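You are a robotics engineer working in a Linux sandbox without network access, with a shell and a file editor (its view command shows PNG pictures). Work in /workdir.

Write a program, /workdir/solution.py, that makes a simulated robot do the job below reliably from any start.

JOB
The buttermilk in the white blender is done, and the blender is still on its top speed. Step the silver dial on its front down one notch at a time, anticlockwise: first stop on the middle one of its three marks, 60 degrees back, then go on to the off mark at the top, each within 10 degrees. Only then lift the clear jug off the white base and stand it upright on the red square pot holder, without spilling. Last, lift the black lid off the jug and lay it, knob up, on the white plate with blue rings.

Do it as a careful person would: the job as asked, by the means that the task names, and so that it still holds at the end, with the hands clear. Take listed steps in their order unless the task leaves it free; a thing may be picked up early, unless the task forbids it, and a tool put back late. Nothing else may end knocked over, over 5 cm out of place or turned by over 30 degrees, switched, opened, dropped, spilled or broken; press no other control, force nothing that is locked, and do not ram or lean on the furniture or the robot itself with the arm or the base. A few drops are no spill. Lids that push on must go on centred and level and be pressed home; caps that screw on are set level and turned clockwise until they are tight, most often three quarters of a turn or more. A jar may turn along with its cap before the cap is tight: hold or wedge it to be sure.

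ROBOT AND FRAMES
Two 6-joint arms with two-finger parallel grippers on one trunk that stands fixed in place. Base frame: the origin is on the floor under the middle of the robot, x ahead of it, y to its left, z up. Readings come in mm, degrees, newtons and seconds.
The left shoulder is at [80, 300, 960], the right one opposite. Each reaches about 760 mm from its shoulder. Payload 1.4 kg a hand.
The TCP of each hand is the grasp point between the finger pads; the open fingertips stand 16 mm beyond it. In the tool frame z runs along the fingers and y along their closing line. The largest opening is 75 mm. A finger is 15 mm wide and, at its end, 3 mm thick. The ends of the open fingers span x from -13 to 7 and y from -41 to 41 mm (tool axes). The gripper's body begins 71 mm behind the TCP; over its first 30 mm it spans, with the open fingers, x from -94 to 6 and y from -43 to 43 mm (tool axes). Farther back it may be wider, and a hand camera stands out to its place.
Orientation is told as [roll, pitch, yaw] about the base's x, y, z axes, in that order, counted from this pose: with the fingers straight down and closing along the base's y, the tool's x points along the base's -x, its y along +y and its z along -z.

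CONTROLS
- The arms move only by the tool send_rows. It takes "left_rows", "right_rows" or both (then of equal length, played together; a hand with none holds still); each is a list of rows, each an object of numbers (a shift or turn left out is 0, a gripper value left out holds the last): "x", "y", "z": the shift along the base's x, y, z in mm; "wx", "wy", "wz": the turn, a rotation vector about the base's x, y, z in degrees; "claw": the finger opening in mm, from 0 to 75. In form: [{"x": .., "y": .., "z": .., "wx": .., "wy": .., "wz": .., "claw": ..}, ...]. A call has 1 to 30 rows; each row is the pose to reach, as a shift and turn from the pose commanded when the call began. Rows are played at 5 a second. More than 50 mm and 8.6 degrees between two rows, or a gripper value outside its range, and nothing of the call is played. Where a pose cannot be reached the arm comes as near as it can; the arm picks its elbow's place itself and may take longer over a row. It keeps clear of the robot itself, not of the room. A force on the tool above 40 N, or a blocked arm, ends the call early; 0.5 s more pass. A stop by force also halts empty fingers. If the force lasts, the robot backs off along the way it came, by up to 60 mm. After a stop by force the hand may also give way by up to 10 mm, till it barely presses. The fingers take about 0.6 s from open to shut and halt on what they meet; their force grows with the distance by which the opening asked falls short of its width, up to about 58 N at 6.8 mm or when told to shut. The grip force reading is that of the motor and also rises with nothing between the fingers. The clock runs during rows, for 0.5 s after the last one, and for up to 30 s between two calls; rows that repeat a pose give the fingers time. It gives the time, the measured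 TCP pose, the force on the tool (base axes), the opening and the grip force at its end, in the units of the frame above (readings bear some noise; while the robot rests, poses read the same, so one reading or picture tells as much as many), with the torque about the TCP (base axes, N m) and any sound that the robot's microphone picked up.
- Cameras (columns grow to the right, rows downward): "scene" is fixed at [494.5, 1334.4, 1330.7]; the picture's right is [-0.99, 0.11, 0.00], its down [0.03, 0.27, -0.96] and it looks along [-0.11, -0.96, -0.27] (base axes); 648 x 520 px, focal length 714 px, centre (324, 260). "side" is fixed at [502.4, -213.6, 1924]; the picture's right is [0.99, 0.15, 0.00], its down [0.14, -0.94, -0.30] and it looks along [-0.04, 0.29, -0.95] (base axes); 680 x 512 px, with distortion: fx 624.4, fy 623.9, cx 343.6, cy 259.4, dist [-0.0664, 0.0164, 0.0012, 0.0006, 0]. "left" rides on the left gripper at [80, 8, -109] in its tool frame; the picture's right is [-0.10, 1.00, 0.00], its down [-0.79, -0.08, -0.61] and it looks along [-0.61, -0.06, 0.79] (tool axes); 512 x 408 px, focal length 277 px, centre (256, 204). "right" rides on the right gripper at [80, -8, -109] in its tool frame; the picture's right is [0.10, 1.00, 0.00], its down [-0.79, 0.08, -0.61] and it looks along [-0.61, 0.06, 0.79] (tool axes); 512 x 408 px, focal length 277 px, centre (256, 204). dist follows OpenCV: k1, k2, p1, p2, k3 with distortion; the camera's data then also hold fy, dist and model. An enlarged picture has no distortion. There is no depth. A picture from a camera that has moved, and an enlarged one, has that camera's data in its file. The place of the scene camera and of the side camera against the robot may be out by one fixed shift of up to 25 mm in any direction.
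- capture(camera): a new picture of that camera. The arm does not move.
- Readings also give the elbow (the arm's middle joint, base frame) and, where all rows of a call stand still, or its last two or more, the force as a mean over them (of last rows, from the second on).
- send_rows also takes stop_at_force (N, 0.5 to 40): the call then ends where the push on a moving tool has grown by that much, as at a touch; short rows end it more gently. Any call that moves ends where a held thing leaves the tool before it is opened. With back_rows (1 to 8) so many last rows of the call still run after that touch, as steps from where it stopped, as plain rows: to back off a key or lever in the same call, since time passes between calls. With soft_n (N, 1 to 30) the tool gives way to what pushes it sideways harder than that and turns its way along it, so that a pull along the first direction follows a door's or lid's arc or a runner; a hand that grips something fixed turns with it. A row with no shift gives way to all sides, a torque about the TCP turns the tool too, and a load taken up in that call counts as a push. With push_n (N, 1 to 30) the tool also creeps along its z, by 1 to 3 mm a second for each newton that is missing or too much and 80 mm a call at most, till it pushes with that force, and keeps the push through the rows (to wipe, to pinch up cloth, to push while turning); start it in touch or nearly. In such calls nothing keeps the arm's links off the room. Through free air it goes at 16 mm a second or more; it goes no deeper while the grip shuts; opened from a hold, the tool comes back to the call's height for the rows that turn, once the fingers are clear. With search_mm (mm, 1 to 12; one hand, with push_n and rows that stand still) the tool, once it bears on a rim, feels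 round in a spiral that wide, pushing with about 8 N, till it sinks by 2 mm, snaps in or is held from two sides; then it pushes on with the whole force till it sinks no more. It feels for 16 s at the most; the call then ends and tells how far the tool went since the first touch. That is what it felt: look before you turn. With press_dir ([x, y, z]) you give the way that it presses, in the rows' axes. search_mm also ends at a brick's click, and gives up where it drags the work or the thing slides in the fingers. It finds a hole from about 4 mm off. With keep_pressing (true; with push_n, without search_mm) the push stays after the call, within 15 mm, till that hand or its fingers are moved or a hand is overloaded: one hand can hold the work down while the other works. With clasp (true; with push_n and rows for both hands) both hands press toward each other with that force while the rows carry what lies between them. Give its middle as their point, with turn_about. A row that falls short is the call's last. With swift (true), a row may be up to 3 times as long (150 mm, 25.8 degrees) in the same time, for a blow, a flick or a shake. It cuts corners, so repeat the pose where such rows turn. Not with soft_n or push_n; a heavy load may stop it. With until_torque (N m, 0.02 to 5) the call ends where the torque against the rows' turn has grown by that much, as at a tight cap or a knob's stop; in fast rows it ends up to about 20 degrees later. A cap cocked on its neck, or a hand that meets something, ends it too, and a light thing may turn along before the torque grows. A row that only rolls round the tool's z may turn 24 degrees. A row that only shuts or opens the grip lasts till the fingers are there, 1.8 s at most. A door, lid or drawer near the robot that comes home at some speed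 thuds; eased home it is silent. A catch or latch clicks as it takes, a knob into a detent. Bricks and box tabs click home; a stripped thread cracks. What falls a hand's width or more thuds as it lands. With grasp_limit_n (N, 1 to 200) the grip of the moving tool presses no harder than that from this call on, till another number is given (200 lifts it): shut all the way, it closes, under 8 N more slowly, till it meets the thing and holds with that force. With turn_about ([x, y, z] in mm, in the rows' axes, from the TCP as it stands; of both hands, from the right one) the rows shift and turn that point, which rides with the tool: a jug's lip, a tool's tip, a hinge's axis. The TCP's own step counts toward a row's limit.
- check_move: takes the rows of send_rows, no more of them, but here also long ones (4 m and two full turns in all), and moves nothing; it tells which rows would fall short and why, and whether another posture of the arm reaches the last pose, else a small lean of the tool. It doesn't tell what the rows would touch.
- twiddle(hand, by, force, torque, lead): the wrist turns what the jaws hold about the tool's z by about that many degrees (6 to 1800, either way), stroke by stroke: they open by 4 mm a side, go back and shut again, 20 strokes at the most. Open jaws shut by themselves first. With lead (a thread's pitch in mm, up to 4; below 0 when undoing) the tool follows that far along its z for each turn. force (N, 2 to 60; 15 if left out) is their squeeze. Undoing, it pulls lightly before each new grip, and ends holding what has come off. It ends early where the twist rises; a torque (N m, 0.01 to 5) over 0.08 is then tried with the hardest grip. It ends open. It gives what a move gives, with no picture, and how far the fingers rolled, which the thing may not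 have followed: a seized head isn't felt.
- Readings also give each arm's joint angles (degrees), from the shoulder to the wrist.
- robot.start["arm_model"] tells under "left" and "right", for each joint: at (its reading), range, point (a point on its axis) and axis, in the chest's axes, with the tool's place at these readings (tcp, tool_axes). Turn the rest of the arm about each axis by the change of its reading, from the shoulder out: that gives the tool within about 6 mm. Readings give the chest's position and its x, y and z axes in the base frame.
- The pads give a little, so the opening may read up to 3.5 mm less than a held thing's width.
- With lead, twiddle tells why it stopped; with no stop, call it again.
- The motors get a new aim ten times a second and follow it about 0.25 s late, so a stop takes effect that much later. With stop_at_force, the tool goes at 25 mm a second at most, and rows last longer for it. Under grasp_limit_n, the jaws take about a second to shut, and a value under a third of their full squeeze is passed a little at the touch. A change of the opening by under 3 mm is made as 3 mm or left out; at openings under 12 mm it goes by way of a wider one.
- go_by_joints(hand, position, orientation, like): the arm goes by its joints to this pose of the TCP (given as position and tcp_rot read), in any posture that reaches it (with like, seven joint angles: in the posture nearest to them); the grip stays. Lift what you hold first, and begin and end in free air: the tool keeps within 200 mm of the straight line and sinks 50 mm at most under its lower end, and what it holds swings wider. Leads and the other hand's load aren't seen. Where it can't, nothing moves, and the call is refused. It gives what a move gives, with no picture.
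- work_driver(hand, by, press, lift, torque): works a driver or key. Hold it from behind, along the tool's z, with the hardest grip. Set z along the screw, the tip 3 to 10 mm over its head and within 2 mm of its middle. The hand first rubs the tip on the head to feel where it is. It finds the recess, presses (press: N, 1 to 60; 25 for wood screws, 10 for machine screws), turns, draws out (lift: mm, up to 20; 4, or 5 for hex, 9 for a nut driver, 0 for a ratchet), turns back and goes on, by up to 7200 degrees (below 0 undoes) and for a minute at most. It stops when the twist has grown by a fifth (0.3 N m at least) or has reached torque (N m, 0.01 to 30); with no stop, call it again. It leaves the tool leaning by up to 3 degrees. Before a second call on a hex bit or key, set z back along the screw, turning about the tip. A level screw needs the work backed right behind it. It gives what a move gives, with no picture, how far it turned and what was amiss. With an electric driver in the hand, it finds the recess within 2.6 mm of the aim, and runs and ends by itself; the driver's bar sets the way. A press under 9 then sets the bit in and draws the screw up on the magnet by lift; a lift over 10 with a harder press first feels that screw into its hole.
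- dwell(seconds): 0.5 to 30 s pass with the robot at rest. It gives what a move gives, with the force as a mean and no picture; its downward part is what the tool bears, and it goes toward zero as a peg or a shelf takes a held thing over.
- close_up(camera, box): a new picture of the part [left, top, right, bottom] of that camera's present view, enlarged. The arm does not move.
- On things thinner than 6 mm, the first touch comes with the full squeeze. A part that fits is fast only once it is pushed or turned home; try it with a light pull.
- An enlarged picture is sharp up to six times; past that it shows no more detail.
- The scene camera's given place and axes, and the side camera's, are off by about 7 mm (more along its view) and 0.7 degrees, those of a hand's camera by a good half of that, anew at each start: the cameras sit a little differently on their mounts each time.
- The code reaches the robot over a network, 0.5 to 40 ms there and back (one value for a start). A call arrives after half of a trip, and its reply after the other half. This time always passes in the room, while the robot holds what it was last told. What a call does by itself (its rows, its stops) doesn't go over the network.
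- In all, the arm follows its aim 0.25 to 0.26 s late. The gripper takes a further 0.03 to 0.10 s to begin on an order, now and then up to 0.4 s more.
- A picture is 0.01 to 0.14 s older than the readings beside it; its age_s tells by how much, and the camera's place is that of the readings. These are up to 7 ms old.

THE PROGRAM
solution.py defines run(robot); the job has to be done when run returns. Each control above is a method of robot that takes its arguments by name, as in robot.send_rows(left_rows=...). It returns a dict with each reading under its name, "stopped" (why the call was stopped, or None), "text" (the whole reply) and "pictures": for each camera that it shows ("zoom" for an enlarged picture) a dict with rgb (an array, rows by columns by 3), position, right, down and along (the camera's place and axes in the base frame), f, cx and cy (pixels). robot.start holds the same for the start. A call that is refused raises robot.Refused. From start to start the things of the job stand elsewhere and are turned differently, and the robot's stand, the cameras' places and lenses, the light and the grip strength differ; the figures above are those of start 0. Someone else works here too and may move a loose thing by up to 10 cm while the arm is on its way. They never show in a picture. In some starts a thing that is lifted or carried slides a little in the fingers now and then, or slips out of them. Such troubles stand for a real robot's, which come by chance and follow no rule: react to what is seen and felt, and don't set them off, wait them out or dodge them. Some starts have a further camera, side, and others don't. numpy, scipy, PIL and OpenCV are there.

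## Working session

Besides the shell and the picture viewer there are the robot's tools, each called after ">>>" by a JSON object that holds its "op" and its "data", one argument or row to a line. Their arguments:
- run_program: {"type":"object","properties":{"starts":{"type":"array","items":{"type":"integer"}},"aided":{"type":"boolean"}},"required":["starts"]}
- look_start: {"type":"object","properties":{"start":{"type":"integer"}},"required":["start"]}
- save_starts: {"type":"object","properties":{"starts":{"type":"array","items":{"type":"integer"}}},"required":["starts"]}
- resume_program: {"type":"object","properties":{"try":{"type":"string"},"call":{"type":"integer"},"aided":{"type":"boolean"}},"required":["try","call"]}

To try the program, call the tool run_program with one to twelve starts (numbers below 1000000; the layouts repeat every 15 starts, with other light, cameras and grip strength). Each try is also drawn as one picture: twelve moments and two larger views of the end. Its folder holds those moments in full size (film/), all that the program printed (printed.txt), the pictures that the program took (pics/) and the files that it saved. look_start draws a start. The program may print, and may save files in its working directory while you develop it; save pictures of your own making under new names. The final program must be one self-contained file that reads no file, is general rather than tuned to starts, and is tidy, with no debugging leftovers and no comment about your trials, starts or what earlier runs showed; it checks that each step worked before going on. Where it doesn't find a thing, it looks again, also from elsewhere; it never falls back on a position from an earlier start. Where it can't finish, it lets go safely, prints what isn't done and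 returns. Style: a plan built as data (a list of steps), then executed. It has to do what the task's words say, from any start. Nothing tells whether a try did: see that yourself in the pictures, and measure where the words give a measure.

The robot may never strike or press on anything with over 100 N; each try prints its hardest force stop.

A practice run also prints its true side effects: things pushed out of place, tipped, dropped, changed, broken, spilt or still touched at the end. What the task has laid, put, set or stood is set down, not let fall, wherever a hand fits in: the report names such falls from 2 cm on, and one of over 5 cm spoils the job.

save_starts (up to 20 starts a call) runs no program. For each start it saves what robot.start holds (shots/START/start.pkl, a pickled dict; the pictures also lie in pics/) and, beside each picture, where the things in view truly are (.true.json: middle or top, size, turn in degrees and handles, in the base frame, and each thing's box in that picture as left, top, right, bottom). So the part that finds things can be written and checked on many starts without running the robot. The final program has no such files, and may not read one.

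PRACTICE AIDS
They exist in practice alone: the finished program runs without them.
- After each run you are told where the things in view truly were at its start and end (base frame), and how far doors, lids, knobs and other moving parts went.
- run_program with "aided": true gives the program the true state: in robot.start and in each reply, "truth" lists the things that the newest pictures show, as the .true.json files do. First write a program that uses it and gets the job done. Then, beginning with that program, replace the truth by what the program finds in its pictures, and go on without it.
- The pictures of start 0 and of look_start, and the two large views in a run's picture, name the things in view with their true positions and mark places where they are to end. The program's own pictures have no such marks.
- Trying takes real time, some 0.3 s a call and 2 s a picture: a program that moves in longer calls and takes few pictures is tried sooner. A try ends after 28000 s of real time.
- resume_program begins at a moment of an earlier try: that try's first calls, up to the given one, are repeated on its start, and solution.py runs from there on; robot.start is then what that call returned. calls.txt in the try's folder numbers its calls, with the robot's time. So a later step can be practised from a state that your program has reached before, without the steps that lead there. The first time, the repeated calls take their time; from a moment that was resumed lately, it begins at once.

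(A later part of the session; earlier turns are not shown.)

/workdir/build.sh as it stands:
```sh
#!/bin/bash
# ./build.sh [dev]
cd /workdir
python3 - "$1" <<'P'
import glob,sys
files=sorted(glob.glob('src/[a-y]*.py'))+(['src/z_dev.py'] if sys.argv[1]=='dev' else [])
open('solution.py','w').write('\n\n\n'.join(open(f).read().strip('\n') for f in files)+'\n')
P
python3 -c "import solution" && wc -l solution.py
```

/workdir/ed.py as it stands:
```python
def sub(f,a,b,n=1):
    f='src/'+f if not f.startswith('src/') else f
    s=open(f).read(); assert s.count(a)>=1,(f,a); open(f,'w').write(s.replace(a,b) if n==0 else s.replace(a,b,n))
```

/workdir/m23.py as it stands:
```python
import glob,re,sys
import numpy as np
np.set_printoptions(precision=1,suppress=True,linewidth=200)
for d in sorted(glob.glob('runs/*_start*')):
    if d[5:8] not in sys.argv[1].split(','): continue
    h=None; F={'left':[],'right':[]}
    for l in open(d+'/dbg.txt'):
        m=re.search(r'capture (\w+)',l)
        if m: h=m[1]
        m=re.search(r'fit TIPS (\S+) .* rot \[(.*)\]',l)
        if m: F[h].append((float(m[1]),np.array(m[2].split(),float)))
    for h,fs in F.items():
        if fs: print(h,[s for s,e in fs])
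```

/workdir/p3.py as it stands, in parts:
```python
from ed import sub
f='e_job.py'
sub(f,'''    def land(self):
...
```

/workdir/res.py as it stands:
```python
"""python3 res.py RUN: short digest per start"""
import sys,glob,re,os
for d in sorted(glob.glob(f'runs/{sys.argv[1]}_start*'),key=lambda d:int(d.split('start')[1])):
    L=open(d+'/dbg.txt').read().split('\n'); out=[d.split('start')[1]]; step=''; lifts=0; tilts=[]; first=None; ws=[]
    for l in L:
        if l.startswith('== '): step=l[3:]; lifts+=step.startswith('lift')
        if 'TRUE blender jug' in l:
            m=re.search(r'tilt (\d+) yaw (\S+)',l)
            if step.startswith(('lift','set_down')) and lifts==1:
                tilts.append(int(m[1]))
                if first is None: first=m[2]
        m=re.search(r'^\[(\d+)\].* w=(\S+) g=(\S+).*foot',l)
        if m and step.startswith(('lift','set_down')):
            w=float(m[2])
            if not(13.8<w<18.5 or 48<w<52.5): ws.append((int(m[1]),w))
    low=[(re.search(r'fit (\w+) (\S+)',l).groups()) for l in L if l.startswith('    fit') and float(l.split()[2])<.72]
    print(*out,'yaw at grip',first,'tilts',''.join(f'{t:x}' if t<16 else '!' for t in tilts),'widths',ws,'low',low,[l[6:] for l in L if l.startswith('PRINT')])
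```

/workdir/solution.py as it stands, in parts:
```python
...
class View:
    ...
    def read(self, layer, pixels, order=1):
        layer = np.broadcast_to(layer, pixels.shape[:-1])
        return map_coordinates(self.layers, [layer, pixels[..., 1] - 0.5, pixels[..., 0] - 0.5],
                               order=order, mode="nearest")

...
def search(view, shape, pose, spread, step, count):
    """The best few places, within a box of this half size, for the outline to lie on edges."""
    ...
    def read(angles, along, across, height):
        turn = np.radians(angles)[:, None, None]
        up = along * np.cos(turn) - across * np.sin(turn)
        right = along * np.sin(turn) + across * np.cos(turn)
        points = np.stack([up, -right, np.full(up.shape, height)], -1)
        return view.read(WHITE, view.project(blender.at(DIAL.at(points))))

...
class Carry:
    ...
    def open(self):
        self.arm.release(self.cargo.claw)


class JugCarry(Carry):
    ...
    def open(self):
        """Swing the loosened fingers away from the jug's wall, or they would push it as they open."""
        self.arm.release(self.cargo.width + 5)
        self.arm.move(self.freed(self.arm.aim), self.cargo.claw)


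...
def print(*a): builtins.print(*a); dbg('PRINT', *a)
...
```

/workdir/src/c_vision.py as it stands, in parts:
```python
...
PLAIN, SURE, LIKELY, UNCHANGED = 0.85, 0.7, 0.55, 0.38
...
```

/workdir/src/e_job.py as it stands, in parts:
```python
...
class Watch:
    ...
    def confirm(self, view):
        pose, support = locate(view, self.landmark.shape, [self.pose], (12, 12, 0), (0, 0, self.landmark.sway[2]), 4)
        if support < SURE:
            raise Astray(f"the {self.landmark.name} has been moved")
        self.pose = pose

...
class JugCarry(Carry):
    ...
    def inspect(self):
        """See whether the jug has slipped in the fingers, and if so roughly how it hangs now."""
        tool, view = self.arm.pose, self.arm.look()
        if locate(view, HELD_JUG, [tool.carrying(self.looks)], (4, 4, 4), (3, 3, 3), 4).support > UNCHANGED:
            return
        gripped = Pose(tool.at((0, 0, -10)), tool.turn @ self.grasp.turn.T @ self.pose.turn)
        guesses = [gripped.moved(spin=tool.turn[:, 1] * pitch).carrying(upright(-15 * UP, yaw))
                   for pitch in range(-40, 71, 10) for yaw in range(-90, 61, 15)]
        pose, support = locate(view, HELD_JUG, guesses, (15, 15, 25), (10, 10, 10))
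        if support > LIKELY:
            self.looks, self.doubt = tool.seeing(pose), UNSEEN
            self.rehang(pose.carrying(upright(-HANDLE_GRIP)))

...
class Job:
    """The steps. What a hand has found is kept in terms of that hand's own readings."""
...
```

>>> {"op": "run_program", "data": {
  "starts": [95,96,97,98,99,100,101,102,103,104,105,106]
}}

```text
start 95: the program ran to its end; ended at 218 s after 199 calls; force stops 0; side effects: none; picture: runs/053_start95/film.png
truly, at the start (base frame, mm): mixer grinder speed dial middle [627.0, -60.0, 885.0], turned to 120.0 degrees (shut 0.0, open 120.0); blender jug middle [720.0, -85.0, 1053.0], turned -90.0 degrees; pot holder middle [530.0, 100.0, 806.0], turned -90.0 degrees; blender lid middle [720.0, -60.0, 1162.0], turned -90.0 degrees; dinner plate middle [370.0, 422.0, 812.0], turned 5.0 degrees; tongs middle [565.0, 425.0, 815.0], turned -87.0 degrees; chilli middle [500.0, -100.0, 810.0], turned -80.0 degrees; chilli middle [535.0, -100.0, 810.0], turned -88.0 degrees; chilli middle [570.0, -100.0, 810.0], turned -96.0 degrees; dish cloth middle [353.0, -3.0, 801.0], its own corners [[274.0, 82.0, 801.0], [269.0, -77.0, 801.0], [428.0, -84.0, 801.0], [433.0, 75.0, 801.0]], 100% lying open; oil spoon middle [615.0, 500.0, 807.0], turned 82.0 degrees; top right drawers drawer middle [491.0, 50.0, 688.0], slid to 0.0 (shut 0.0, open 475.0); wooden spatula middle [737.0, 506.0, 869.0], turned -178.0 degrees; oil jar middle [772.0, 437.0, 874.0], turned -72.0 degrees; mixer grinder middle [720.0, -60.0, 875.0], turned -90.0 degrees; lid middle [772.0, 437.0, 940.0], turned -72.0 degrees
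truly, at the end (base frame, mm): mixer grinder speed dial middle [627.0, -60.0, 885.0], turned to 0.4 degrees (shut 0.0, open 120.0); blender jug middle [543.0, 83.0, 913.0], turned -64.0 degrees; pot holder middle [538.0, 105.0, 806.0], turned -90.0 degrees; blender lid middle [375.0, 428.0, 822.0], turned -15.0 degrees; dinner plate middle [370.0, 422.0, 812.0], turned 5.0 degrees; tongs middle [565.0, 425.0, 815.0], turned -87.0 degrees; chilli middle [500.0, -100.0, 810.0], turned -80.0 degrees; chilli middle [535.0, -100.0, 810.0], turned -88.0 degrees; chilli middle [570.0, -100.0, 810.0], turned -96.0 degrees; dish cloth middle [353.0, -3.0, 801.0], its own corners [[274.0, 82.0, 801.0], [269.0, -77.0, 801.0], [428.0, -84.0, 801.0], [433.0, 75.0, 801.0]], 100% lying open
truly, parts that move: mixer grinder speed dial turns from 0 (shut) to 120 (open) degrees: 120 at the start, 0.4 to 120 on the way, 0.4 at the end; top right drawers drawer slides from 0 (shut) to 475 (open) mm: 0 at the start, 0 to 0 on the way, 0 at the end; kitchen scale tare button slides from 0 (shut) to 2 (open) mm: -0 at the start, -0 to -0 on the way, -0 at the end; second right drawers drawer slides from 0 (shut) to 475 (open) mm: 0 at the start, 0 to 0 on the way, 0 at the end; mixer grinder drive turns from 0 (shut) to 180 (open) degrees: 139885 at the start, 139885 to 139885 on the way, 139885 at the end; right burner knob turns from 0 (shut) to 170 (open) degrees: 0 at the start, 0 to 0 on the way, 0 at the end; right pot cupboard door turns from 0 (shut) to 108 (open) degrees: 0 at the start, 0 to 0 on the way, 0 at the end
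Done.

start 96: the program ran to its end; ended at 217 s after 197 calls; force stops 0; side effects: none; picture: runs/053_start96/film.png
truly, at the start (base frame, mm): mixer grinder speed dial middle [577.0, -60.0, 885.0], turned to 120.0 degrees (shut 0.0, open 120.0); blender jug middle [670.0, -85.0, 1053.0], turned -90.0 degrees; pot holder middle [512.0, 119.0, 806.0], turned 0.0 degrees; blender lid middle [670.0, -60.0, 1162.0], turned -90.0 degrees; dinner plate middle [331.0, 369.0, 812.0], turned 0.0 degrees; tongs middle [515.0, 425.0, 815.0], turned -87.0 degrees; chilli middle [450.0, -100.0, 810.0], turned -80.0 degrees; chilli middle [485.0, -100.0, 810.0], turned -88.0 degrees; chilli middle [520.0, -100.0, 810.0], turned -96.0 degrees; cinnamon jar middle [685.0, 305.0, 923.0], turned 180.0 degrees; oil spoon middle [565.0, 500.0, 807.0], turned 82.0 degrees; lid middle [685.0, 305.0, 957.0], turned 180.0 degrees; dish cloth middle [303.0, -3.0, 801.0], its own corners [[224.0, 82.0, 801.0], [219.0, -77.0, 801.0], [378.0, -84.0, 801.0], [383.0, 75.0, 801.0]], 100% lying open; top right drawers drawer middle [441.0, 50.0, 688.0], slid to 0.0 (shut 0.0, open 475.0); paprika jar middle [690.0, 305.0, 1045.0], turned 180.0 degrees; lid middle [690.0, 305.0, 1079.0], turned 180.0 degrees
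truly, at the end (base frame, mm): mixer grinder speed dial middle [577.0, -60.0, 885.0], turned to 0.2 degrees (shut 0.0, open 120.0); blender jug middle [515.0, 84.0, 912.0], turned -102.0 degrees; pot holder middle [518.0, 124.0, 806.0], turned 1.0 degrees; blender lid middle [338.0, 371.0, 822.0], turned -76.0 degrees; dinner plate middle [331.0, 369.0, 812.0], turned 1.0 degrees; lid middle [690.0, 305.0, 1079.0], turned 180.0 degrees; paprika jar middle [690.0, 305.0, 1045.0], turned 180.0 degrees; tongs middle [515.0, 425.0, 815.0], turned -87.0 degrees; chilli middle [450.0, -100.0, 810.0], turned -80.0 degrees; lid middle [685.0, 305.0, 957.0], turned 180.0 degrees; chilli middle [485.0, -100.0, 810.0], turned -88.0 degrees; cinnamon jar middle [685.0, 305.0, 923.0], turned 180.0 degrees; chilli middle [520.0, -100.0, 810.0], turned -96.0 degrees; oil spoon middle [565.0, 500.0, 807.0], turned 82.0 degrees; lid middle [722.0, 437.0, 940.0], turned -72.0 degrees; dish cloth middle [303.0, -3.0, 801.0], its own corners [[224.0, 82.0, 801.0], [219.0, -77.0, 801.0], [378.0, -84.0, 801.0], [383.0, 75.0, 801.0]], 100% lying open
truly, parts that move: mixer grinder speed dial turns from 0 (shut) to 120 (open) degrees: 120 at the start, 0.2 to 120 on the way, 0.2 at the end; top right drawers drawer slides from 0 (shut) to 475 (open) mm: 0 at the start, 0 to 0 on the way, 0 at the end; kitchen scale tare button slides from 0 (shut) to 2 (open) mm: -0 at the start, -0 to -0 on the way, -0 at the end; mixer grinder drive turns from 0 (shut) to 180 (open) degrees: 132817 at the start, 132817 to 132817 on the way, 132817 at the end
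Done.

start 97: the program ran to its end; ended at 227 s after 199 calls; force stops 0; side effects: none; picture: runs/053_start97/film.png
truly, at the start (base frame, mm): mixer grinder speed dial middle [577.0, -60.0, 885.0], turned to 120.0 degrees (shut 0.0, open 120.0); blender jug middle [670.0, -85.0, 1053.0], turned -90.0 degrees; pot holder middle [547.0, 127.0, 806.0], turned 177.0 degrees; blender lid middle [670.0, -60.0, 1162.0], turned -90.0 degrees; dinner plate middle [310.0, 386.0, 812.0], turned 102.0 degrees; tongs middle [515.0, 425.0, 815.0], turned -87.0 degrees; chilli middle [450.0, -100.0, 810.0], turned -80.0 degrees; chilli middle [485.0, -100.0, 810.0], turned -88.0 degrees; chilli middle [520.0, -100.0, 810.0], turned -96.0 degrees; cinnamon jar middle [685.0, 305.0, 923.0], turned 180.0 degrees; oil spoon middle [565.0, 500.0, 807.0], turned 82.0 degrees; lid middle [685.0, 305.0, 957.0], turned 180.0 degrees; dish cloth middle [303.0, -3.0, 801.0], its own corners [[224.0, 82.0, 801.0], [219.0, -77.0, 801.0], [378.0, -84.0, 801.0], [383.0, 75.0, 801.0]], 100% lying open; paprika jar middle [690.0, 305.0, 1045.0], turned 180.0 degrees; lid middle [690.0, 305.0, 1079.0], turned 180.0 degrees; oil jar middle [722.0, 437.0, 874.0], turned -72.0 degrees
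truly, at the end (base frame, mm): mixer grinder speed dial middle [577.0, -60.0, 885.0], turned to 0.0 degrees (shut 0.0, open 120.0); blender jug middle [546.0, 113.0, 913.0], turned -107.0 degrees; pot holder middle [550.0, 131.0, 806.0], turned 177.0 degrees; blender lid middle [315.0, 388.0, 822.0], turned -30.0 degrees; dinner plate middle [310.0, 386.0, 812.0], turned 102.0 degrees; lid middle [690.0, 305.0, 1079.0], turned 180.0 degrees; tongs middle [515.0, 425.0, 815.0], turned -87.0 degrees; paprika jar middle [690.0, 305.0, 1045.0], turned 180.0 degrees; lid middle [685.0, 305.0, 957.0], turned 180.0 degrees; chilli middle [450.0, -100.0, 810.0], turned -80.0 degrees; chilli middle [485.0, -100.0, 810.0], turned -88.0 degrees; cinnamon jar middle [685.0, 305.0, 923.0], turned 180.0 degrees; chilli middle [520.0, -100.0, 810.0], turned -96.0 degrees; oil spoon middle [565.0, 500.0, 807.0], turned 82.0 degrees; lid middle [722.0, 437.0, 940.0], turned -72.0 degrees; dish cloth middle [303.0, -3.0, 801.0], its own corners [[224.0, 82.0, 801.0], [219.0, -77.0, 801.0], [378.0, -84.0, 801.0], [383.0, 75.0, 801.0]], 100% lying open
truly, parts that move: mixer grinder speed dial turns from 0 (shut) to 120 (open) degrees: 120 at the start, 0 to 120 on the way, 0 at the end; kitchen scale tare button slides from 0 (shut) to 2 (open) mm: -0 at the start, -0 to -0 on the way, -0 at the end; mixer grinder drive turns from 0 (shut) to 180 (open) degrees: 137852 at the start, 137852 to 137852 on the way, 137852 at the end
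Done.

start 98: the program ran to its end; ended at 219 s after 192 calls; force stops 0; side effects: none; picture: runs/053_start98/film.png
truly, at the start (base frame, mm): mixer grinder speed dial middle [577.0, -10.0, 885.0], turned to 120.0 degrees (shut 0.0, open 120.0); blender jug middle [670.0, -35.0, 1053.0], turned -90.0 degrees; pot holder middle [480.0, 150.0, 806.0], turned -90.0 degrees; blender lid middle [670.0, -10.0, 1162.0], turned -90.0 degrees; dinner plate middle [300.0, 396.0, 812.0], turned 1.0 degrees; tongs middle [515.0, 475.0, 815.0], turned -87.0 degrees; chilli middle [450.0, -50.0, 810.0], turned -80.0 degrees; chilli middle [485.0, -50.0, 810.0], turned -88.0 degrees; dish cloth middle [303.0, 47.0, 801.0], its own corners [[224.0, 132.0, 801.0], [219.0, -27.0, 801.0], [378.0, -34.0, 801.0], [383.0, 125.0, 801.0]], 100% lying open; chilli middle [520.0, -50.0, 810.0], turned -96.0 degrees; oil spoon middle [565.0, 550.0, 807.0], turned 82.0 degrees; oil jar middle [722.0, 487.0, 874.0], turned -72.0 degrees; lid middle [722.0, 487.0, 940.0], turned -72.0 degrees; wooden spatula middle [687.0, 556.0, 869.0], turned -178.0 degrees; spice rack middle [778.0, 357.0, 951.0], turned -90.0 degrees; mixer grinder middle [670.0, -10.0, 875.0], turned -90.0 degrees
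truly, at the end (base frame, mm): mixer grinder speed dial middle [577.0, -10.0, 885.0], turned to 0.0 degrees (shut 0.0, open 120.0); blender jug middle [486.0, 139.0, 913.0], turned -69.0 degrees; pot holder middle [487.0, 160.0, 806.0], turned -87.0 degrees; blender lid middle [299.0, 400.0, 822.0], turned -2.0 degrees; dinner plate middle [300.0, 396.0, 812.0], turned 0.0 degrees; tongs middle [515.0, 475.0, 815.0], turned -87.0 degrees; dish cloth middle [303.0, 47.0, 801.0], its own corners [[224.0, 132.0, 801.0], [219.0, -27.0, 801.0], [378.0, -34.0, 801.0], [383.0, 125.0, 801.0]], 100% lying open; chilli middle [450.0, -50.0, 810.0], turned -80.0 degrees; chilli middle [485.0, -50.0, 810.0], turned -88.0 degrees; chilli middle [520.0, -50.0, 810.0], turned -96.0 degrees
truly, parts that move: mixer grinder speed dial turns from 0 (shut) to 120 (open) degrees: 120 at the start, 0 to 120 on the way, 0 at the end; kitchen scale tare button slides from 0 (shut) to 2 (open) mm: -0 at the start, -0 to -0 on the way, -0 at the end; spice rack drawer slides from 0 (shut) to 70 (open) mm: 0 at the start, 0 to 0 on the way, 0 at the end; mixer grinder drive turns from 0 (shut) to 180 (open) degrees: 128689 at the start, 128689 to 128689 on the way, 128689 at the end
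Done.

start 99: the program ran to its end; ended at 220 s after 192 calls; force stops 0; side effects: none; picture: runs/053_start99/film.png
truly, at the start (base frame, mm): mixer grinder speed dial middle [577.0, -60.0, 885.0], turned to 120.0 degrees (shut 0.0, open 120.0); blender jug middle [670.0, -85.0, 1053.0], turned -90.0 degrees; pot holder middle [508.0, 133.0, 806.0], turned 85.0 degrees; blender lid middle [670.0, -60.0, 1162.0], turned -90.0 degrees; dinner plate middle [313.0, 403.0, 812.0], turned 11.0 degrees; tongs middle [515.0, 425.0, 815.0], turned -87.0 degrees; chilli middle [450.0, -100.0, 810.0], turned -80.0 degrees; chilli middle [485.0, -100.0, 810.0], turned -88.0 degrees; chilli middle [520.0, -100.0, 810.0], turned -96.0 degrees; oil spoon middle [565.0, 500.0, 807.0], turned 82.0 degrees; dish cloth middle [303.0, -3.0, 801.0], its own corners [[224.0, 82.0, 801.0], [219.0, -77.0, 801.0], [378.0, -84.0, 801.0], [383.0, 75.0, 801.0]], 100% lying open; oil jar middle [722.0, 437.0, 874.0], turned -72.0 degrees; lid middle [722.0, 437.0, 940.0], turned -72.0 degrees; wooden spatula middle [687.0, 506.0, 869.0], turned -178.0 degrees; mixer grinder middle [670.0, -60.0, 875.0], turned -90.0 degrees; kitchen scale tare button middle [694.0, 90.0, 819.0], slid to -0.0 (shut 0.0, open 2.0)
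truly, at the end (base frame, mm): mixer grinder speed dial middle [577.0, -60.0, 885.0], turned to 0.1 degrees (shut 0.0, open 120.0); blender jug middle [524.0, 109.0, 912.0], turned -104.0 degrees; pot holder middle [511.0, 135.0, 806.0], turned 86.0 degrees; blender lid middle [320.0, 410.0, 822.0], turned -36.0 degrees; dinner plate middle [313.0, 403.0, 812.0], turned 11.0 degrees; tongs middle [515.0, 425.0, 815.0], turned -87.0 degrees; chilli middle [450.0, -100.0, 810.0], turned -80.0 degrees; chilli middle [485.0, -100.0, 810.0], turned -88.0 degrees; chilli middle [520.0, -100.0, 810.0], turned -96.0 degrees; lid middle [722.0, 437.0, 940.0], turned -72.0 degrees; oil spoon middle [565.0, 500.0, 807.0], turned 82.0 degrees; dish cloth middle [303.0, -3.0, 801.0], its own corners [[224.0, 82.0, 801.0], [219.0, -77.0, 801.0], [378.0, -84.0, 801.0], [383.0, 75.0, 801.0]], 100% lying open
truly, parts that move: mixer grinder speed dial turns from 0 (shut) to 120 (open) degrees: 120 at the start, 0.1 to 120 on the way, 0.1 at the end; kitchen scale tare button slides from 0 (shut) to 2 (open) mm: -0 at the start, -0 to -0 on the way, -0 at the end; mixer grinder drive turns from 0 (shut) to 180 (open) degrees: 127052 at the start, 127052 to 127052 on the way, 127052 at the end; spice rack drawer slides from 0 (shut) to 70 (open) mm: 0 at the start, 0 to 0 on the way, 0 at the end
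Done.

start 100: the program ran to its end; ended at 221 s after 199 calls; force stops 0; side effects: none; picture: runs/053_start100/film.png
truly, at the start (base frame, mm): mixer grinder speed dial middle [577.0, -60.0, 885.0], turned to 120.0 degrees (shut 0.0, open 120.0); blender jug middle [670.0, -85.0, 1053.0], turned -90.0 degrees; pot holder middle [521.0, 151.0, 806.0], turned 91.0 degrees; blender lid middle [670.0, -60.0, 1162.0], turned -90.0 degrees; dinner plate middle [319.0, 403.0, 812.0], turned -177.0 degrees; tongs middle [515.0, 425.0, 815.0], turned -87.0 degrees; chilli middle [450.0, -100.0, 810.0], turned -80.0 degrees; chilli middle [485.0, -100.0, 810.0], turned -88.0 degrees; chilli middle [520.0, -100.0, 810.0], turned -96.0 degrees; oil spoon middle [565.0, 500.0, 807.0], turned 82.0 degrees; dish cloth middle [303.0, -3.0, 801.0], its own corners [[224.0, 82.0, 801.0], [219.0, -77.0, 801.0], [378.0, -84.0, 801.0], [383.0, 75.0, 801.0]], 100% lying open; oil jar middle [722.0, 437.0, 874.0], turned -72.0 degrees; lid middle [722.0, 437.0, 940.0], turned -72.0 degrees; wooden spatula middle [687.0, 506.0, 869.0], turned -178.0 degrees; mixer grinder middle [670.0, -60.0, 875.0], turned -90.0 degrees; kitchen scale tare button middle [694.0, 90.0, 819.0], slid to -0.0 (shut 0.0, open 2.0)
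truly, at the end (base frame, mm): mixer grinder speed dial middle [577.0, -60.0, 885.0], turned to 0.3 degrees (shut 0.0, open 120.0); blender jug middle [546.0, 127.0, 912.0], turned -83.0 degrees; pot holder middle [525.0, 154.0, 806.0], turned 92.0 degrees; blender lid middle [326.0, 402.0, 822.0], turned -3.0 degrees; dinner plate middle [319.0, 403.0, 812.0], turned -177.0 degrees; tongs middle [515.0, 425.0, 815.0], turned -87.0 degrees; chilli middle [450.0, -100.0, 810.0], turned -80.0 degrees; chilli middle [485.0, -100.0, 810.0], turned -88.0 degrees; chilli middle [520.0, -100.0, 810.0], turned -96.0 degrees; oil spoon middle [565.0, 500.0, 807.0], turned 82.0 degrees; lid middle [722.0, 437.0, 940.0], turned -72.0 degrees; dish cloth middle [303.0, -3.0, 801.0], its own corners [[224.0, 82.0, 801.0], [219.0, -77.0, 801.0], [378.0, -84.0, 801.0], [383.0, 75.0, 801.0]], 100% lying open
truly, parts that move: mixer grinder speed dial turns from 0 (shut) to 120 (open) degrees: 120 at the start, 0.3 to 120 on the way, 0.3 at the end; kitchen scale tare button slides from 0 (shut) to 2 (open) mm: -0 at the start, -0 to -0 on the way, -0 at the end; spice rack drawer slides from 0 (shut) to 70 (open) mm: 0 at the start, 0 to 0 on the way, 0 at the end; mixer grinder drive turns from 0 (shut) to 180 (open) degrees: 139830 at the start, 139830 to 139830 on the way, 139830 at the end
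Done.

start 101: the program ran to its end; ended at 215 s after 187 calls; force stops 0; side effects: none; picture: runs/053_start101/film.png
truly, at the start (base frame, mm): mixer grinder speed dial middle [577.0, -60.0, 885.0], turned to 120.0 degrees (shut 0.0, open 120.0); blender jug middle [670.0, -85.0, 1053.0], turned -90.0 degrees; pot holder middle [480.0, 100.0, 806.0], turned -90.0 degrees; blender lid middle [670.0, -60.0, 1162.0], turned -90.0 degrees; dinner plate middle [334.0, 324.0, 812.0], turned 87.0 degrees; tongs middle [515.0, 425.0, 815.0], turned -87.0 degrees; chilli middle [450.0, -100.0, 810.0], turned -80.0 degrees; chilli middle [485.0, -100.0, 810.0], turned -88.0 degrees; chilli middle [520.0, -100.0, 810.0], turned -96.0 degrees; cinnamon jar middle [685.0, 305.0, 923.0], turned 180.0 degrees; oil spoon middle [565.0, 500.0, 807.0], turned 82.0 degrees; lid middle [685.0, 305.0, 957.0], turned 180.0 degrees; dish cloth middle [303.0, -3.0, 801.0], its own corners [[224.0, 82.0, 801.0], [219.0, -77.0, 801.0], [378.0, -84.0, 801.0], [383.0, 75.0, 801.0]], 100% lying open; top right drawers drawer middle [441.0, 50.0, 688.0], slid to 0.0 (shut 0.0, open 475.0); paprika jar middle [690.0, 305.0, 1045.0], turned 180.0 degrees; lid middle [690.0, 305.0, 1079.0], turned 180.0 degrees
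truly, at the end (base frame, mm): mixer grinder speed dial middle [577.0, -60.0, 885.0], turned to 0.3 degrees (shut 0.0, open 120.0); blender jug middle [500.0, 83.0, 914.0], turned -55.0 degrees; pot holder middle [489.0, 106.0, 806.0], turned -89.0 degrees; blender lid middle [342.0, 328.0, 822.0], turned -25.0 degrees; dinner plate middle [334.0, 324.0, 812.0], turned 87.0 degrees; lid middle [690.0, 305.0, 1079.0], turned 180.0 degrees; paprika jar middle [690.0, 305.0, 1045.0], turned 180.0 degrees; tongs middle [515.0, 425.0, 815.0], turned -87.0 degrees; lid middle [685.0, 305.0, 957.0], turned 180.0 degrees; chilli middle [450.0, -100.0, 810.0], turned -80.0 degrees; chilli middle [485.0, -100.0, 810.0], turned -88.0 degrees; cinnamon jar middle [685.0, 305.0, 923.0], turned 180.0 degrees; chilli middle [520.0, -100.0, 810.0], turned -96.0 degrees; oil spoon middle [565.0, 500.0, 807.0], turned 82.0 degrees; lid middle [722.0, 437.0, 940.0], turned -72.0 degrees; dish cloth middle [303.0, -3.0, 801.0], its own corners [[224.0, 82.0, 801.0], [219.0, -77.0, 801.0], [378.0, -84.0, 801.0], [383.0, 75.0, 801.0]], 100% lying open
truly, parts that move: mixer grinder speed dial turns from 0 (shut) to 120 (open) degrees: 120 at the start, 0.3 to 120 on the way, 0.3 at the end; top right drawers drawer slides from 0 (shut) to 475 (open) mm: 0 at the start, 0 to 0 on the way, 0 at the end; kitchen scale tare button slides from 0 (shut) to 2 (open) mm: -0 at the start, -0 to -0 on the way, -0 at the end; second right drawers drawer slides from 0 (shut) to 475 (open) mm: 0 at the start, 0 to 0 on the way, 0 at the end; mixer grinder drive turns from 0 (shut) to 180 (open) degrees: 129013 at the start, 129013 to 129013 on the way, 129013 at the end
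Done.

start 102: the program ran to its end; ended at 217 s after 192 calls; force stops 0; side effects: none; picture: runs/053_start102/film.png
truly, at the start (base frame, mm): mixer grinder speed dial middle [577.0, -60.0, 885.0], turned to 120.0 degrees (shut 0.0, open 120.0); blender jug middle [670.0, -85.0, 1053.0], turned -90.0 degrees; pot holder middle [479.0, 63.0, 806.0], turned 100.0 degrees; blender lid middle [670.0, -60.0, 1162.0], turned -90.0 degrees; dinner plate middle [309.0, 328.0, 812.0], turned -83.0 degrees; tongs middle [515.0, 425.0, 815.0], turned -87.0 degrees; chilli middle [450.0, -100.0, 810.0], turned -80.0 degrees; chilli middle [485.0, -100.0, 810.0], turned -88.0 degrees; chilli middle [520.0, -100.0, 810.0], turned -96.0 degrees; cinnamon jar middle [685.0, 305.0, 923.0], turned 180.0 degrees; oil spoon middle [565.0, 500.0, 807.0], turned 82.0 degrees; top right drawers drawer middle [441.0, 50.0, 688.0], slid to 0.0 (shut 0.0, open 475.0); dish cloth middle [303.0, -3.0, 801.0], its own corners [[224.0, 82.0, 801.0], [219.0, -77.0, 801.0], [378.0, -84.0, 801.0], [383.0, 75.0, 801.0]], 100% lying open; paprika jar middle [690.0, 305.0, 1045.0], turned 180.0 degrees; oil jar middle [722.0, 437.0, 874.0], turned -72.0 degrees; lid middle [722.0, 437.0, 940.0], turned -72.0 degrees
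truly, at the end (base frame, mm): mixer grinder speed dial middle [577.0, -60.0, 885.0], turned to 0.3 degrees (shut 0.0, open 120.0); blender jug middle [503.0, 45.0, 912.0], turned -94.0 degrees; pot holder middle [488.0, 72.0, 806.0], turned 99.0 degrees; blender lid middle [310.0, 334.0, 822.0], turned -26.0 degrees; dinner plate middle [309.0, 328.0, 812.0], turned -83.0 degrees; paprika jar middle [690.0, 305.0, 1045.0], turned 180.0 degrees; tongs middle [515.0, 425.0, 815.0], turned -87.0 degrees; chilli middle [450.0, -100.0, 810.0], turned -80.0 degrees; chilli middle [485.0, -100.0, 810.0], turned -88.0 degrees; cinnamon jar middle [685.0, 305.0, 923.0], turned 180.0 degrees; chilli middle [520.0, -100.0, 810.0], turned -96.0 degrees; lid middle [722.0, 437.0, 940.0], turned -72.0 degrees; oil spoon middle [565.0, 500.0, 807.0], turned 82.0 degrees; lid middle [780.0, 305.0, 1079.0], turned -180.0 degrees; dish cloth middle [303.0, -3.0, 801.0], its own corners [[224.0, 82.0, 801.0], [219.0, -77.0, 801.0], [378.0, -84.0, 801.0], [383.0, 75.0, 801.0]], 100% lying open; black pepper jar middle [780.0, 305.0, 1045.0], turned 180.0 degrees
truly, parts that move: mixer grinder speed dial turns from 0 (shut) to 120 (open) degrees: 120 at the start, 0.3 to 120 on the way, 0.3 at the end; top right drawers drawer slides from 0 (shut) to 475 (open) mm: 0 at the start, 0 to 0 on the way, 0 at the end; kitchen scale tare button slides from 0 (shut) to 2 (open) mm: -0 at the start, -0 to -0 on the way, -0 at the end; second right drawers drawer slides from 0 (shut) to 475 (open) mm: 0 at the start, 0 to 0 on the way, 0 at the end; right pot cupboard door turns from 0 (shut) to 108 (open) degrees: 0 at the start, 0 to 0 on the way, 0 at the end
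Done.

start 103: the program ran to its end; ended at 219 s after 196 calls; force stops 0; side effects: none; picture: runs/053_start103/film.png
truly, at the start (base frame, mm): mixer grinder speed dial middle [577.0, -60.0, 885.0], turned to 120.0 degrees (shut 0.0, open 120.0); blender jug middle [670.0, -85.0, 1053.0], turned -90.0 degrees; pot holder middle [480.0, 100.0, 806.0], turned -90.0 degrees; blender lid middle [670.0, -60.0, 1162.0], turned -90.0 degrees; dinner plate middle [318.0, 343.0, 812.0], turned 96.0 degrees; tongs middle [515.0, 425.0, 815.0], turned -87.0 degrees; chilli middle [450.0, -100.0, 810.0], turned -80.0 degrees; chilli middle [485.0, -100.0, 810.0], turned -88.0 degrees; chilli middle [520.0, -100.0, 810.0], turned -96.0 degrees; oil spoon middle [565.0, 500.0, 807.0], turned 82.0 degrees; dish cloth middle [303.0, -3.0, 801.0], its own corners [[224.0, 82.0, 801.0], [219.0, -77.0, 801.0], [378.0, -84.0, 801.0], [383.0, 75.0, 801.0]], 100% lying open; oil jar middle [722.0, 437.0, 874.0], turned -72.0 degrees; lid middle [722.0, 437.0, 940.0], turned -72.0 degrees; wooden spatula middle [687.0, 506.0, 869.0], turned -178.0 degrees; mixer grinder middle [670.0, -60.0, 875.0], turned -90.0 degrees; kitchen scale tare button middle [694.0, 90.0, 819.0], slid to -0.0 (shut 0.0, open 2.0)
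truly, at the end (base frame, mm): mixer grinder speed dial middle [577.0, -60.0, 885.0], turned to 0.3 degrees (shut 0.0, open 120.0); blender jug middle [496.0, 89.0, 913.0], turned -54.0 degrees; pot holder middle [489.0, 107.0, 806.0], turned -88.0 degrees; blender lid middle [319.0, 347.0, 822.0], turned 5.0 degrees; dinner plate middle [318.0, 343.0, 812.0], turned 96.0 degrees; tongs middle [515.0, 425.0, 815.0], turned -87.0 degrees; chilli middle [450.0, -100.0, 810.0], turned -80.0 degrees; chilli middle [485.0, -100.0, 810.0], turned -88.0 degrees; chilli middle [520.0, -100.0, 810.0], turned -96.0 degrees; oil spoon middle [565.0, 500.0, 807.0], turned 82.0 degrees; lid middle [722.0, 437.0, 940.0], turned -72.0 degrees; dish cloth middle [303.0, -3.0, 801.0], its own corners [[224.0, 82.0, 801.0], [219.0, -77.0, 801.0], [378.0, -84.0, 801.0], [383.0, 75.0, 801.0]], 100% lying open; mixer grinder drive middle [670.0, -60.0, 946.0], turned to 127887.1 degrees (shut 0.0, open 180.0)
truly, parts that move: mixer grinder speed dial turns from 0 (shut) to 120 (open) degrees: 120 at the start, 0.3 to 120 on the way, 0.3 at the end; kitchen scale tare button slides from 0 (shut) to 2 (open) mm: -0 at the start, -0 to -0 on the way, -0 at the end; mixer grinder drive turns from 0 (shut) to 180 (open) degrees: 127887 at the start, 127887 to 127887 on the way, 127887 at the end; spice rack drawer slides from 0 (shut) to 70 (open) mm: 0 at the start, 0 to 0 on the way, 0 at the end
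Done.

start 104: the program ran to its end; ended at 211 s after 195 calls; force stops 0; side effects: none; picture: runs/053_start104/film.png
truly, at the start (base frame, mm): mixer grinder speed dial middle [577.0, -10.0, 885.0], turned to 120.0 degrees (shut 0.0, open 120.0); blender jug middle [670.0, -35.0, 1053.0], turned -90.0 degrees; pot holder middle [472.0, 119.0, 806.0], turned -90.0 degrees; blender lid middle [670.0, -10.0, 1162.0], turned -90.0 degrees; dinner plate middle [319.0, 387.0, 812.0], turned 94.0 degrees; tongs middle [515.0, 475.0, 815.0], turned -87.0 degrees; chilli middle [450.0, -50.0, 810.0], turned -80.0 degrees; chilli middle [485.0, -50.0, 810.0], turned -88.0 degrees; chilli middle [520.0, -50.0, 810.0], turned -96.0 degrees; dish cloth middle [303.0, 47.0, 801.0], its own corners [[224.0, 132.0, 801.0], [219.0, -27.0, 801.0], [378.0, -34.0, 801.0], [383.0, 125.0, 801.0]], 100% lying open; oil spoon middle [565.0, 550.0, 807.0], turned 82.0 degrees; kitchen scale tare button middle [694.0, 140.0, 819.0], slid to -0.0 (shut 0.0, open 2.0); oil jar middle [722.0, 487.0, 874.0], turned -72.0 degrees; lid middle [722.0, 487.0, 940.0], turned -72.0 degrees; wooden spatula middle [687.0, 556.0, 869.0], turned -178.0 degrees; spice rack middle [778.0, 357.0, 951.0], turned -90.0 degrees
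truly, at the end (base frame, mm): mixer grinder speed dial middle [577.0, -10.0, 885.0], turned to 0.3 degrees (shut 0.0, open 120.0); blender jug middle [486.0, 104.0, 913.0], turned -64.0 degrees; pot holder middle [483.0, 130.0, 806.0], turned -87.0 degrees; blender lid middle [327.0, 391.0, 822.0], turned -28.0 degrees; dinner plate middle [319.0, 387.0, 812.0], turned 94.0 degrees; tongs middle [515.0, 475.0, 815.0], turned -87.0 degrees; chilli middle [450.0, -50.0, 810.0], turned -80.0 degrees; dish cloth middle [303.0, 47.0, 801.0], its own corners [[224.0, 132.0, 801.0], [219.0, -27.0, 801.0], [378.0, -34.0, 801.0], [383.0, 125.0, 801.0]], 100% lying open; chilli middle [485.0, -50.0, 810.0], turned -88.0 degrees; chilli middle [520.0, -50.0, 810.0], turned -96.0 degrees
truly, parts that move: mixer grinder speed dial turns from 0 (shut) to 120 (open) degrees: 120 at the start, 0.3 to 120 on the way, 0.3 at the end; kitchen scale tare button slides from 0 (shut) to 2 (open) mm: -0 at the start, -0 to -0 on the way, -0 at the end; spice rack drawer slides from 0 (shut) to 70 (open) mm: 0 at the start, 0 to 0 on the way, 0 at the end; tap spout turns from 0 (shut) to 60 (open) degrees: 0 at the start, 0 to 0 on the way, 0 at the end; mixer grinder drive turns from 0 (shut) to 180 (open) degrees: 136431 at the start, 136431 to 136431 on the way, 136431 at the end
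Done.

start 105: the program ran to its end; ended at 211 s after 187 calls; force stops 0; side effects: none; picture: runs/053_start105/film.png
truly, at the start (base frame, mm): mixer grinder speed dial middle [577.0, -60.0, 885.0], turned to 120.0 degrees (shut 0.0, open 120.0); blender jug middle [670.0, -85.0, 1053.0], turned -90.0 degrees; pot holder middle [480.0, 100.0, 806.0], turned -90.0 degrees; blender lid middle [670.0, -60.0, 1162.0], turned -90.0 degrees; dinner plate middle [320.0, 349.0, 812.0], turned -87.0 degrees; tongs middle [515.0, 425.0, 815.0], turned -87.0 degrees; chilli middle [450.0, -100.0, 810.0], turned -80.0 degrees; chilli middle [485.0, -100.0, 810.0], turned -88.0 degrees; chilli middle [520.0, -100.0, 810.0], turned -96.0 degrees; cinnamon jar middle [685.0, 305.0, 923.0], turned 180.0 degrees; oil spoon middle [565.0, 500.0, 807.0], turned 82.0 degrees; lid middle [685.0, 305.0, 957.0], turned 180.0 degrees; dish cloth middle [303.0, -3.0, 801.0], its own corners [[224.0, 82.0, 801.0], [219.0, -77.0, 801.0], [378.0, -84.0, 801.0], [383.0, 75.0, 801.0]], 100% lying open; top right drawers drawer middle [441.0, 50.0, 688.0], slid to 0.0 (shut 0.0, open 475.0); paprika jar middle [690.0, 305.0, 1045.0], turned 180.0 degrees; oil jar middle [722.0, 437.0, 874.0], turned -72.0 degrees
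truly, at the end (base frame, mm): mixer grinder speed dial middle [577.0, -60.0, 885.0], turned to 0.1 degrees (shut 0.0, open 120.0); blender jug middle [489.0, 78.0, 913.0], turned -68.0 degrees; pot holder middle [487.0, 105.0, 806.0], turned -89.0 degrees; blender lid middle [328.0, 350.0, 822.0], turned -48.0 degrees; dinner plate middle [320.0, 349.0, 812.0], turned -87.0 degrees; paprika jar middle [690.0, 305.0, 1045.0], turned 180.0 degrees; tongs middle [515.0, 425.0, 815.0], turned -87.0 degrees; chilli middle [450.0, -100.0, 810.0], turned -80.0 degrees; lid middle [685.0, 305.0, 957.0], turned 180.0 degrees; chilli middle [485.0, -100.0, 810.0], turned -88.0 degrees; cinnamon jar middle [685.0, 305.0, 923.0], turned 180.0 degrees; chilli middle [520.0, -100.0, 810.0], turned -96.0 degrees; oil spoon middle [565.0, 500.0, 807.0], turned 82.0 degrees; lid middle [722.0, 437.0, 940.0], turned -72.0 degrees; dish cloth middle [303.0, -3.0, 801.0], its own corners [[224.0, 82.0, 801.0], [219.0, -77.0, 801.0], [378.0, -84.0, 801.0], [383.0, 75.0, 801.0]], 100% lying open; lid middle [780.0, 305.0, 1079.0], turned -180.0 degrees
truly, parts that move: mixer grinder speed dial turns from 0 (shut) to 120 (open) degrees: 120 at the start, 0.1 to 120 on the way, 0.1 at the end; top right drawers drawer slides from 0 (shut) to 475 (open) mm: 0 at the start, 0 to 0 on the way, 0 at the end; kitchen scale tare button slides from 0 (shut) to 2 (open) mm: -0 at the start, -0 to -0 on the way, -0 at the end; second right drawers drawer slides from 0 (shut) to 475 (open) mm: 0 at the start, 0 to 0 on the way, 0 at the end; mixer grinder drive turns from 0 (shut) to 180 (open) degrees: 124318 at the start, 124318 to 124318 on the way, 124318 at the end
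Done.

start 106: the program ran to its end; ended at 216 s after 196 calls; force stops 0; side effects: none; picture: runs/053_start106/film.png
truly, at the start (base frame, mm): mixer grinder speed dial middle [627.0, -10.0, 885.0], turned to 120.0 degrees (shut 0.0, open 120.0); blender jug middle [720.0, -35.0, 1053.0], turned -90.0 degrees; pot holder middle [530.0, 150.0, 806.0], turned -90.0 degrees; blender lid middle [720.0, -10.0, 1162.0], turned -90.0 degrees; dinner plate middle [357.0, 383.0, 812.0], turned 6.0 degrees; tongs middle [565.0, 475.0, 815.0], turned -87.0 degrees; dish cloth middle [353.0, 47.0, 801.0], its own corners [[274.0, 132.0, 801.0], [269.0, -27.0, 801.0], [428.0, -34.0, 801.0], [433.0, 125.0, 801.0]], 100% lying open; chilli middle [500.0, -50.0, 810.0], turned -80.0 degrees; chilli middle [535.0, -50.0, 810.0], turned -88.0 degrees; top right drawers drawer middle [491.0, 100.0, 688.0], slid to 0.0 (shut 0.0, open 475.0); chilli middle [570.0, -50.0, 810.0], turned -96.0 degrees; cinnamon jar middle [735.0, 355.0, 923.0], turned 180.0 degrees; lid middle [735.0, 355.0, 957.0], turned 180.0 degrees; oil spoon middle [615.0, 550.0, 807.0], turned 82.0 degrees; paprika jar middle [740.0, 355.0, 1045.0], turned 180.0 degrees; kitchen scale tare button middle [744.0, 140.0, 819.0], slid to -0.0 (shut 0.0, open 2.0)
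truly, at the end (base frame, mm): mixer grinder speed dial middle [627.0, -10.0, 885.0], turned to 0.1 degrees (shut 0.0, open 120.0); blender jug middle [532.0, 130.0, 913.0], turned -63.0 degrees; pot holder middle [535.0, 154.0, 806.0], turned -89.0 degrees; blender lid middle [357.0, 384.0, 822.0], turned -26.0 degrees; dinner plate middle [357.0, 383.0, 812.0], turned 6.0 degrees; lid middle [740.0, 355.0, 1079.0], turned 180.0 degrees; tongs middle [565.0, 475.0, 815.0], turned -87.0 degrees; paprika jar middle [740.0, 355.0, 1045.0], turned 180.0 degrees; dish cloth middle [353.0, 47.0, 801.0], its own corners [[274.0, 132.0, 801.0], [269.0, -27.0, 801.0], [428.0, -34.0, 801.0], [433.0, 125.0, 801.0]], 100% lying open; chilli middle [500.0, -50.0, 810.0], turned -80.0 degrees; lid middle [735.0, 355.0, 957.0], turned 180.0 degrees; chilli middle [535.0, -50.0, 810.0], turned -88.0 degrees; cinnamon jar middle [735.0, 355.0, 923.0], turned 180.0 degrees
truly, parts that move: mixer grinder speed dial turns from 0 (shut) to 120 (open) degrees: 120 at the start, 0.1 to 120 on the way, 0.1 at the end; top right drawers drawer slides from 0 (shut) to 475 (open) mm: 0 at the start, 0 to 0 on the way, 0 at the end; kitchen scale tare button slides from 0 (shut) to 2 (open) mm: -0 at the start, -0 to -0 on the way, -0 at the end; mixer grinder drive turns from 0 (shut) to 180 (open) degrees: 128828 at the start, 128828 to 128828 on the way, 128828 at the end
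Done.
```

```bash
cd /workdir
python3 m23.py 053 | sort | tr '\n' ' '; echo; python3 res.py 053 | sed 's/yaw at grip None tilts  //; s/HELD_JUG/H/g; s/COLLAR/C/g' | tr -d "'," | sed -E 's/\((H|C) 0\.[4-9][0-9]\) ?//g'; for d in runs/05[23]_start*; do echo -n "${d#runs/}: "; awk '/== set_down/{c++} c==1 && /REHANG/{match($0,/\|[0-9]+\|/); s=s" "substr($0,RSTART+1,RLENGTH-2)} /== release/{if(c==1){print s; exit}}' $d/dbg.txt; done
```

```text
left [0.83, 0.88, 0.99] left [0.83, 0.97, 0.97] left [0.85, 0.89, 0.98] left [0.91, 0.91, 0.96] left [0.91, 0.93, 0.97] left [0.91, 0.95, 0.99] left [0.91, 0.95, 1.0] left [0.91, 0.96, 0.95] left [0.93, 0.93, 1.0] left [0.93, 0.97, 0.96] left [0.94, 0.97, 0.97] left [0.95, 0.99, 1.0] right [0.99, 1.0, 1.0] right [1.0, 0.99, 1.0] right [1.0, 1.0, 1.0] right [1.0, 1.0, 1.0] right [1.0, 1.0, 1.0] right [1.0, 1.0, 1.0] right [1.0, 1.0, 1.0] right [1.0, 1.0, 1.0] right [1.0, 1.0, 1.0] right [1.0, 1.0, 1.0] right [1.0, 1.0] right [1.0, 1.0] 
95 widths [] low [] [Done.]
96 widths [] low [] [Done.]
97 widths [] low [] [Done.]
98 widths [] low [(LID 0.70)] [Done.]
99 widths [] low [] [Done.]
100 widths [] low [(LID_TOP 0.66)] [Done.]
101 widths [] low [(C 0.33) ] [Done.]
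102 widths [] low [] [Done.]
103 widths [] low [(C 0.32) ] [Done.]
104 widths [] low [] [Done.]
105 widths [] low [] [Done.]
106 widths [] low [(C 0.39) ] [Done.]
052_start83:  2 4 3
052_start84:  6 4 4
052_start85:  3 3 2
052_start86:  7 8 5
052_start87:  4 5 2
052_start88:  7 9 8
052_start89:  3 5 4
052_start90:  2 3 4
052_start91:  10 11 7
052_start92:  4 5 3
052_start93:  15 16 15 11 7 3 13 9 6 3 16 12
052_start94:  2 2 2
053_start100:  3 6 3
053_start101:  8 8 6
053_start102:  2 2 5
053_start103:  8 10 8
053_start104:  4 7 6
053_start105:  8 9 8
053_start106:  10 11 8
053_start95:  4 6 4
053_start96:  2 4 1
053_start97:  3 4 3
053_start98:  5 7 5
053_start99:  7 6 4
```

```bash
cd /workdir && ./build.sh && python3 - <<'E'
import ast,re,collections
src=open('solution.py').read(); t=ast.parse(src)
words=collections.Counter(re.findall(r'[A-Za-z_]\w*',src))
names=set()
for n in ast.walk(t):
    if isinstance(n,(ast.FunctionDef,ast.ClassDef)): names.add(n.name)
    elif isinstance(n,ast.Name) and isinstance(n.ctx,ast.Store): names.add(n.id)
    elif isinstance(n,ast.Attribute) and isinstance(n.ctx,ast.Store): names.add(n.attr)
    elif isinstance(n,ast.alias): names.add(n.asname or n.name)
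print('used once:',[n for n in names if words[n]<2])
for f in ast.walk(t):
    if isinstance(f,ast.FunctionDef):
        st={n.id for n in ast.walk(f) if isinstance(n,ast.Name) and isinstance(n.ctx,ast.Store)}|{a.arg for a in f.args.args}
        ld={n.id for n in ast.walk(f) if isinstance(n,ast.Name) and isinstance(n.ctx,ast.Load)}
        if st-ld-{'_','self'}: print(f.name,st-ld-{'_','self'})
print('long:',[i+1 for i,l in enumerate(src.split('\n')) if len(l)>120])
print([l for l in src.split('\n') if re.search(r'open\(.*["\']|pickle|truth|dbg|debug|trial|\bstarts?\b|print\(',l)])
E
grep -n "#" solution.py | grep -v -- "-----" | cut -c1-150
```

```text
1184 solution.py
used once: ['run']
long: []
['def rod(start, end, radius):', '    return np.r_[ball + start, ball + end]', 'HANDLE = [Part(rod(start, end, 8.7), -1, keep=lambda points: points[:, 1] < -77)', '          for start, end in zip(HANDLE_LINE, HANDLE_LINE[1:])]', '        readings = dict(robot.start)', '                print(f"Looking again: {trouble}.")', '        print(f"Trouble: {trouble}.")', '            print("Not done: " + "; ".join(goal for goal, _ in PLAN[index:]) + ".")', '    print("Done.")']
117:# A convex piece of a thing. sign: +1 where it is lighter (or redder) than what lies round it.
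118:# kind: a "solid" hides other solids' edges, a "mark" lies on a surface, a "band" is the near
119:# side of an upright cylinder. keep picks the outline points that count.
186:# Each thing's own frame stands on the middle of its foot. The blender's dial faces -x, and the
187:# jug's handle points to -y.
211:# Over the plate only the lid's lower edge shows against white; on it, that edge is lost in shadow.
214:# The hand that holds the jug sees its handle and, through the glass, its lid. The origin is the point gripped.
226:# support is the share of an outline that lies on edges of the picture.
244:        redness = (red - green - np.abs(green - blue)) / (rgb.sum(2) + 30)  # none for brown wood
406:JOINT_STIFFNESS = np.array([80, 80, 80, 10, 10, 10.0])  # N m per radian
408:HELD_UP = 35  # a lag behind the aim that friction alone does not explain
572:# A thing on the counter, the hand that looks for it, and its lookouts as (eye, point looked at).
665:        if len(guesses) > 1 and not landed:  # lean and distance look much alike: let the likeliest guess decide
677:    "hanging", "standing", "radius",  # what the watching hand sees of it
678:    "weight", "mass_centre",          # in N, and in its own frame
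679:    "width", "claw",                  # of the part gripped, and the opening that lets it go
680:    "droop",                          # how far its load rolls the hand beyond the readings
681:    "pace", "lift",                   # the longest step of its carry, and the carry's height
682:    "seat",                           # its foot's height over the counter at the end
683:    "heights",                        # where its way down pauses for a look
684:    "touch"])                         # the lag that tells of its landing
691:HANDLE_DEPTH = 25  # how far behind the TCP the handle is held, where the fingers are broad
692:UNSEEN, SEEN = 40, 4  # the doubt about a carried thing's height, before and after it has been watched
693:LEAN_LIMITS = (8, 12, 15, 15)  # the lean from which the jug may settle by itself, after each try to right it
694:FULL_RAKE, RAKE_PER_MM = 22, 0.45  # how far the jug is tilted toward the hand, and per mm that it is up
695:SETTLING = 10  # how far the tilted jug swings round its handle, till it rests against the hand
705:        self.hang = self.stance = self.grasp.seeing(pose)  # in the tool frame: as it is, and stood upright
889:ON_TARGET, WELL_ON = 18, 25  # how far from the middle a thing may be, in the hand and let go
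901:        self.target = None  # the watched landmark's place, for the hand that carries
917:    # The dial
949:    # Taking the jug and the lid
1008:    # Carrying and setting down
1116:    # After trouble
```

```bash
cd /workdir && python3 - <<'E'
from ed import sub
sub('e_job.py','''{self.landmark.name} has been moved")''','''{self.landmark.name} is not where it was seen")''')
E
./build.sh && md5sum solution.py && cp solution.py final_1.py
```

```text
1184 solution.py
e6925ff32700cbd0918e5cad095fb9c9  solution.py
```

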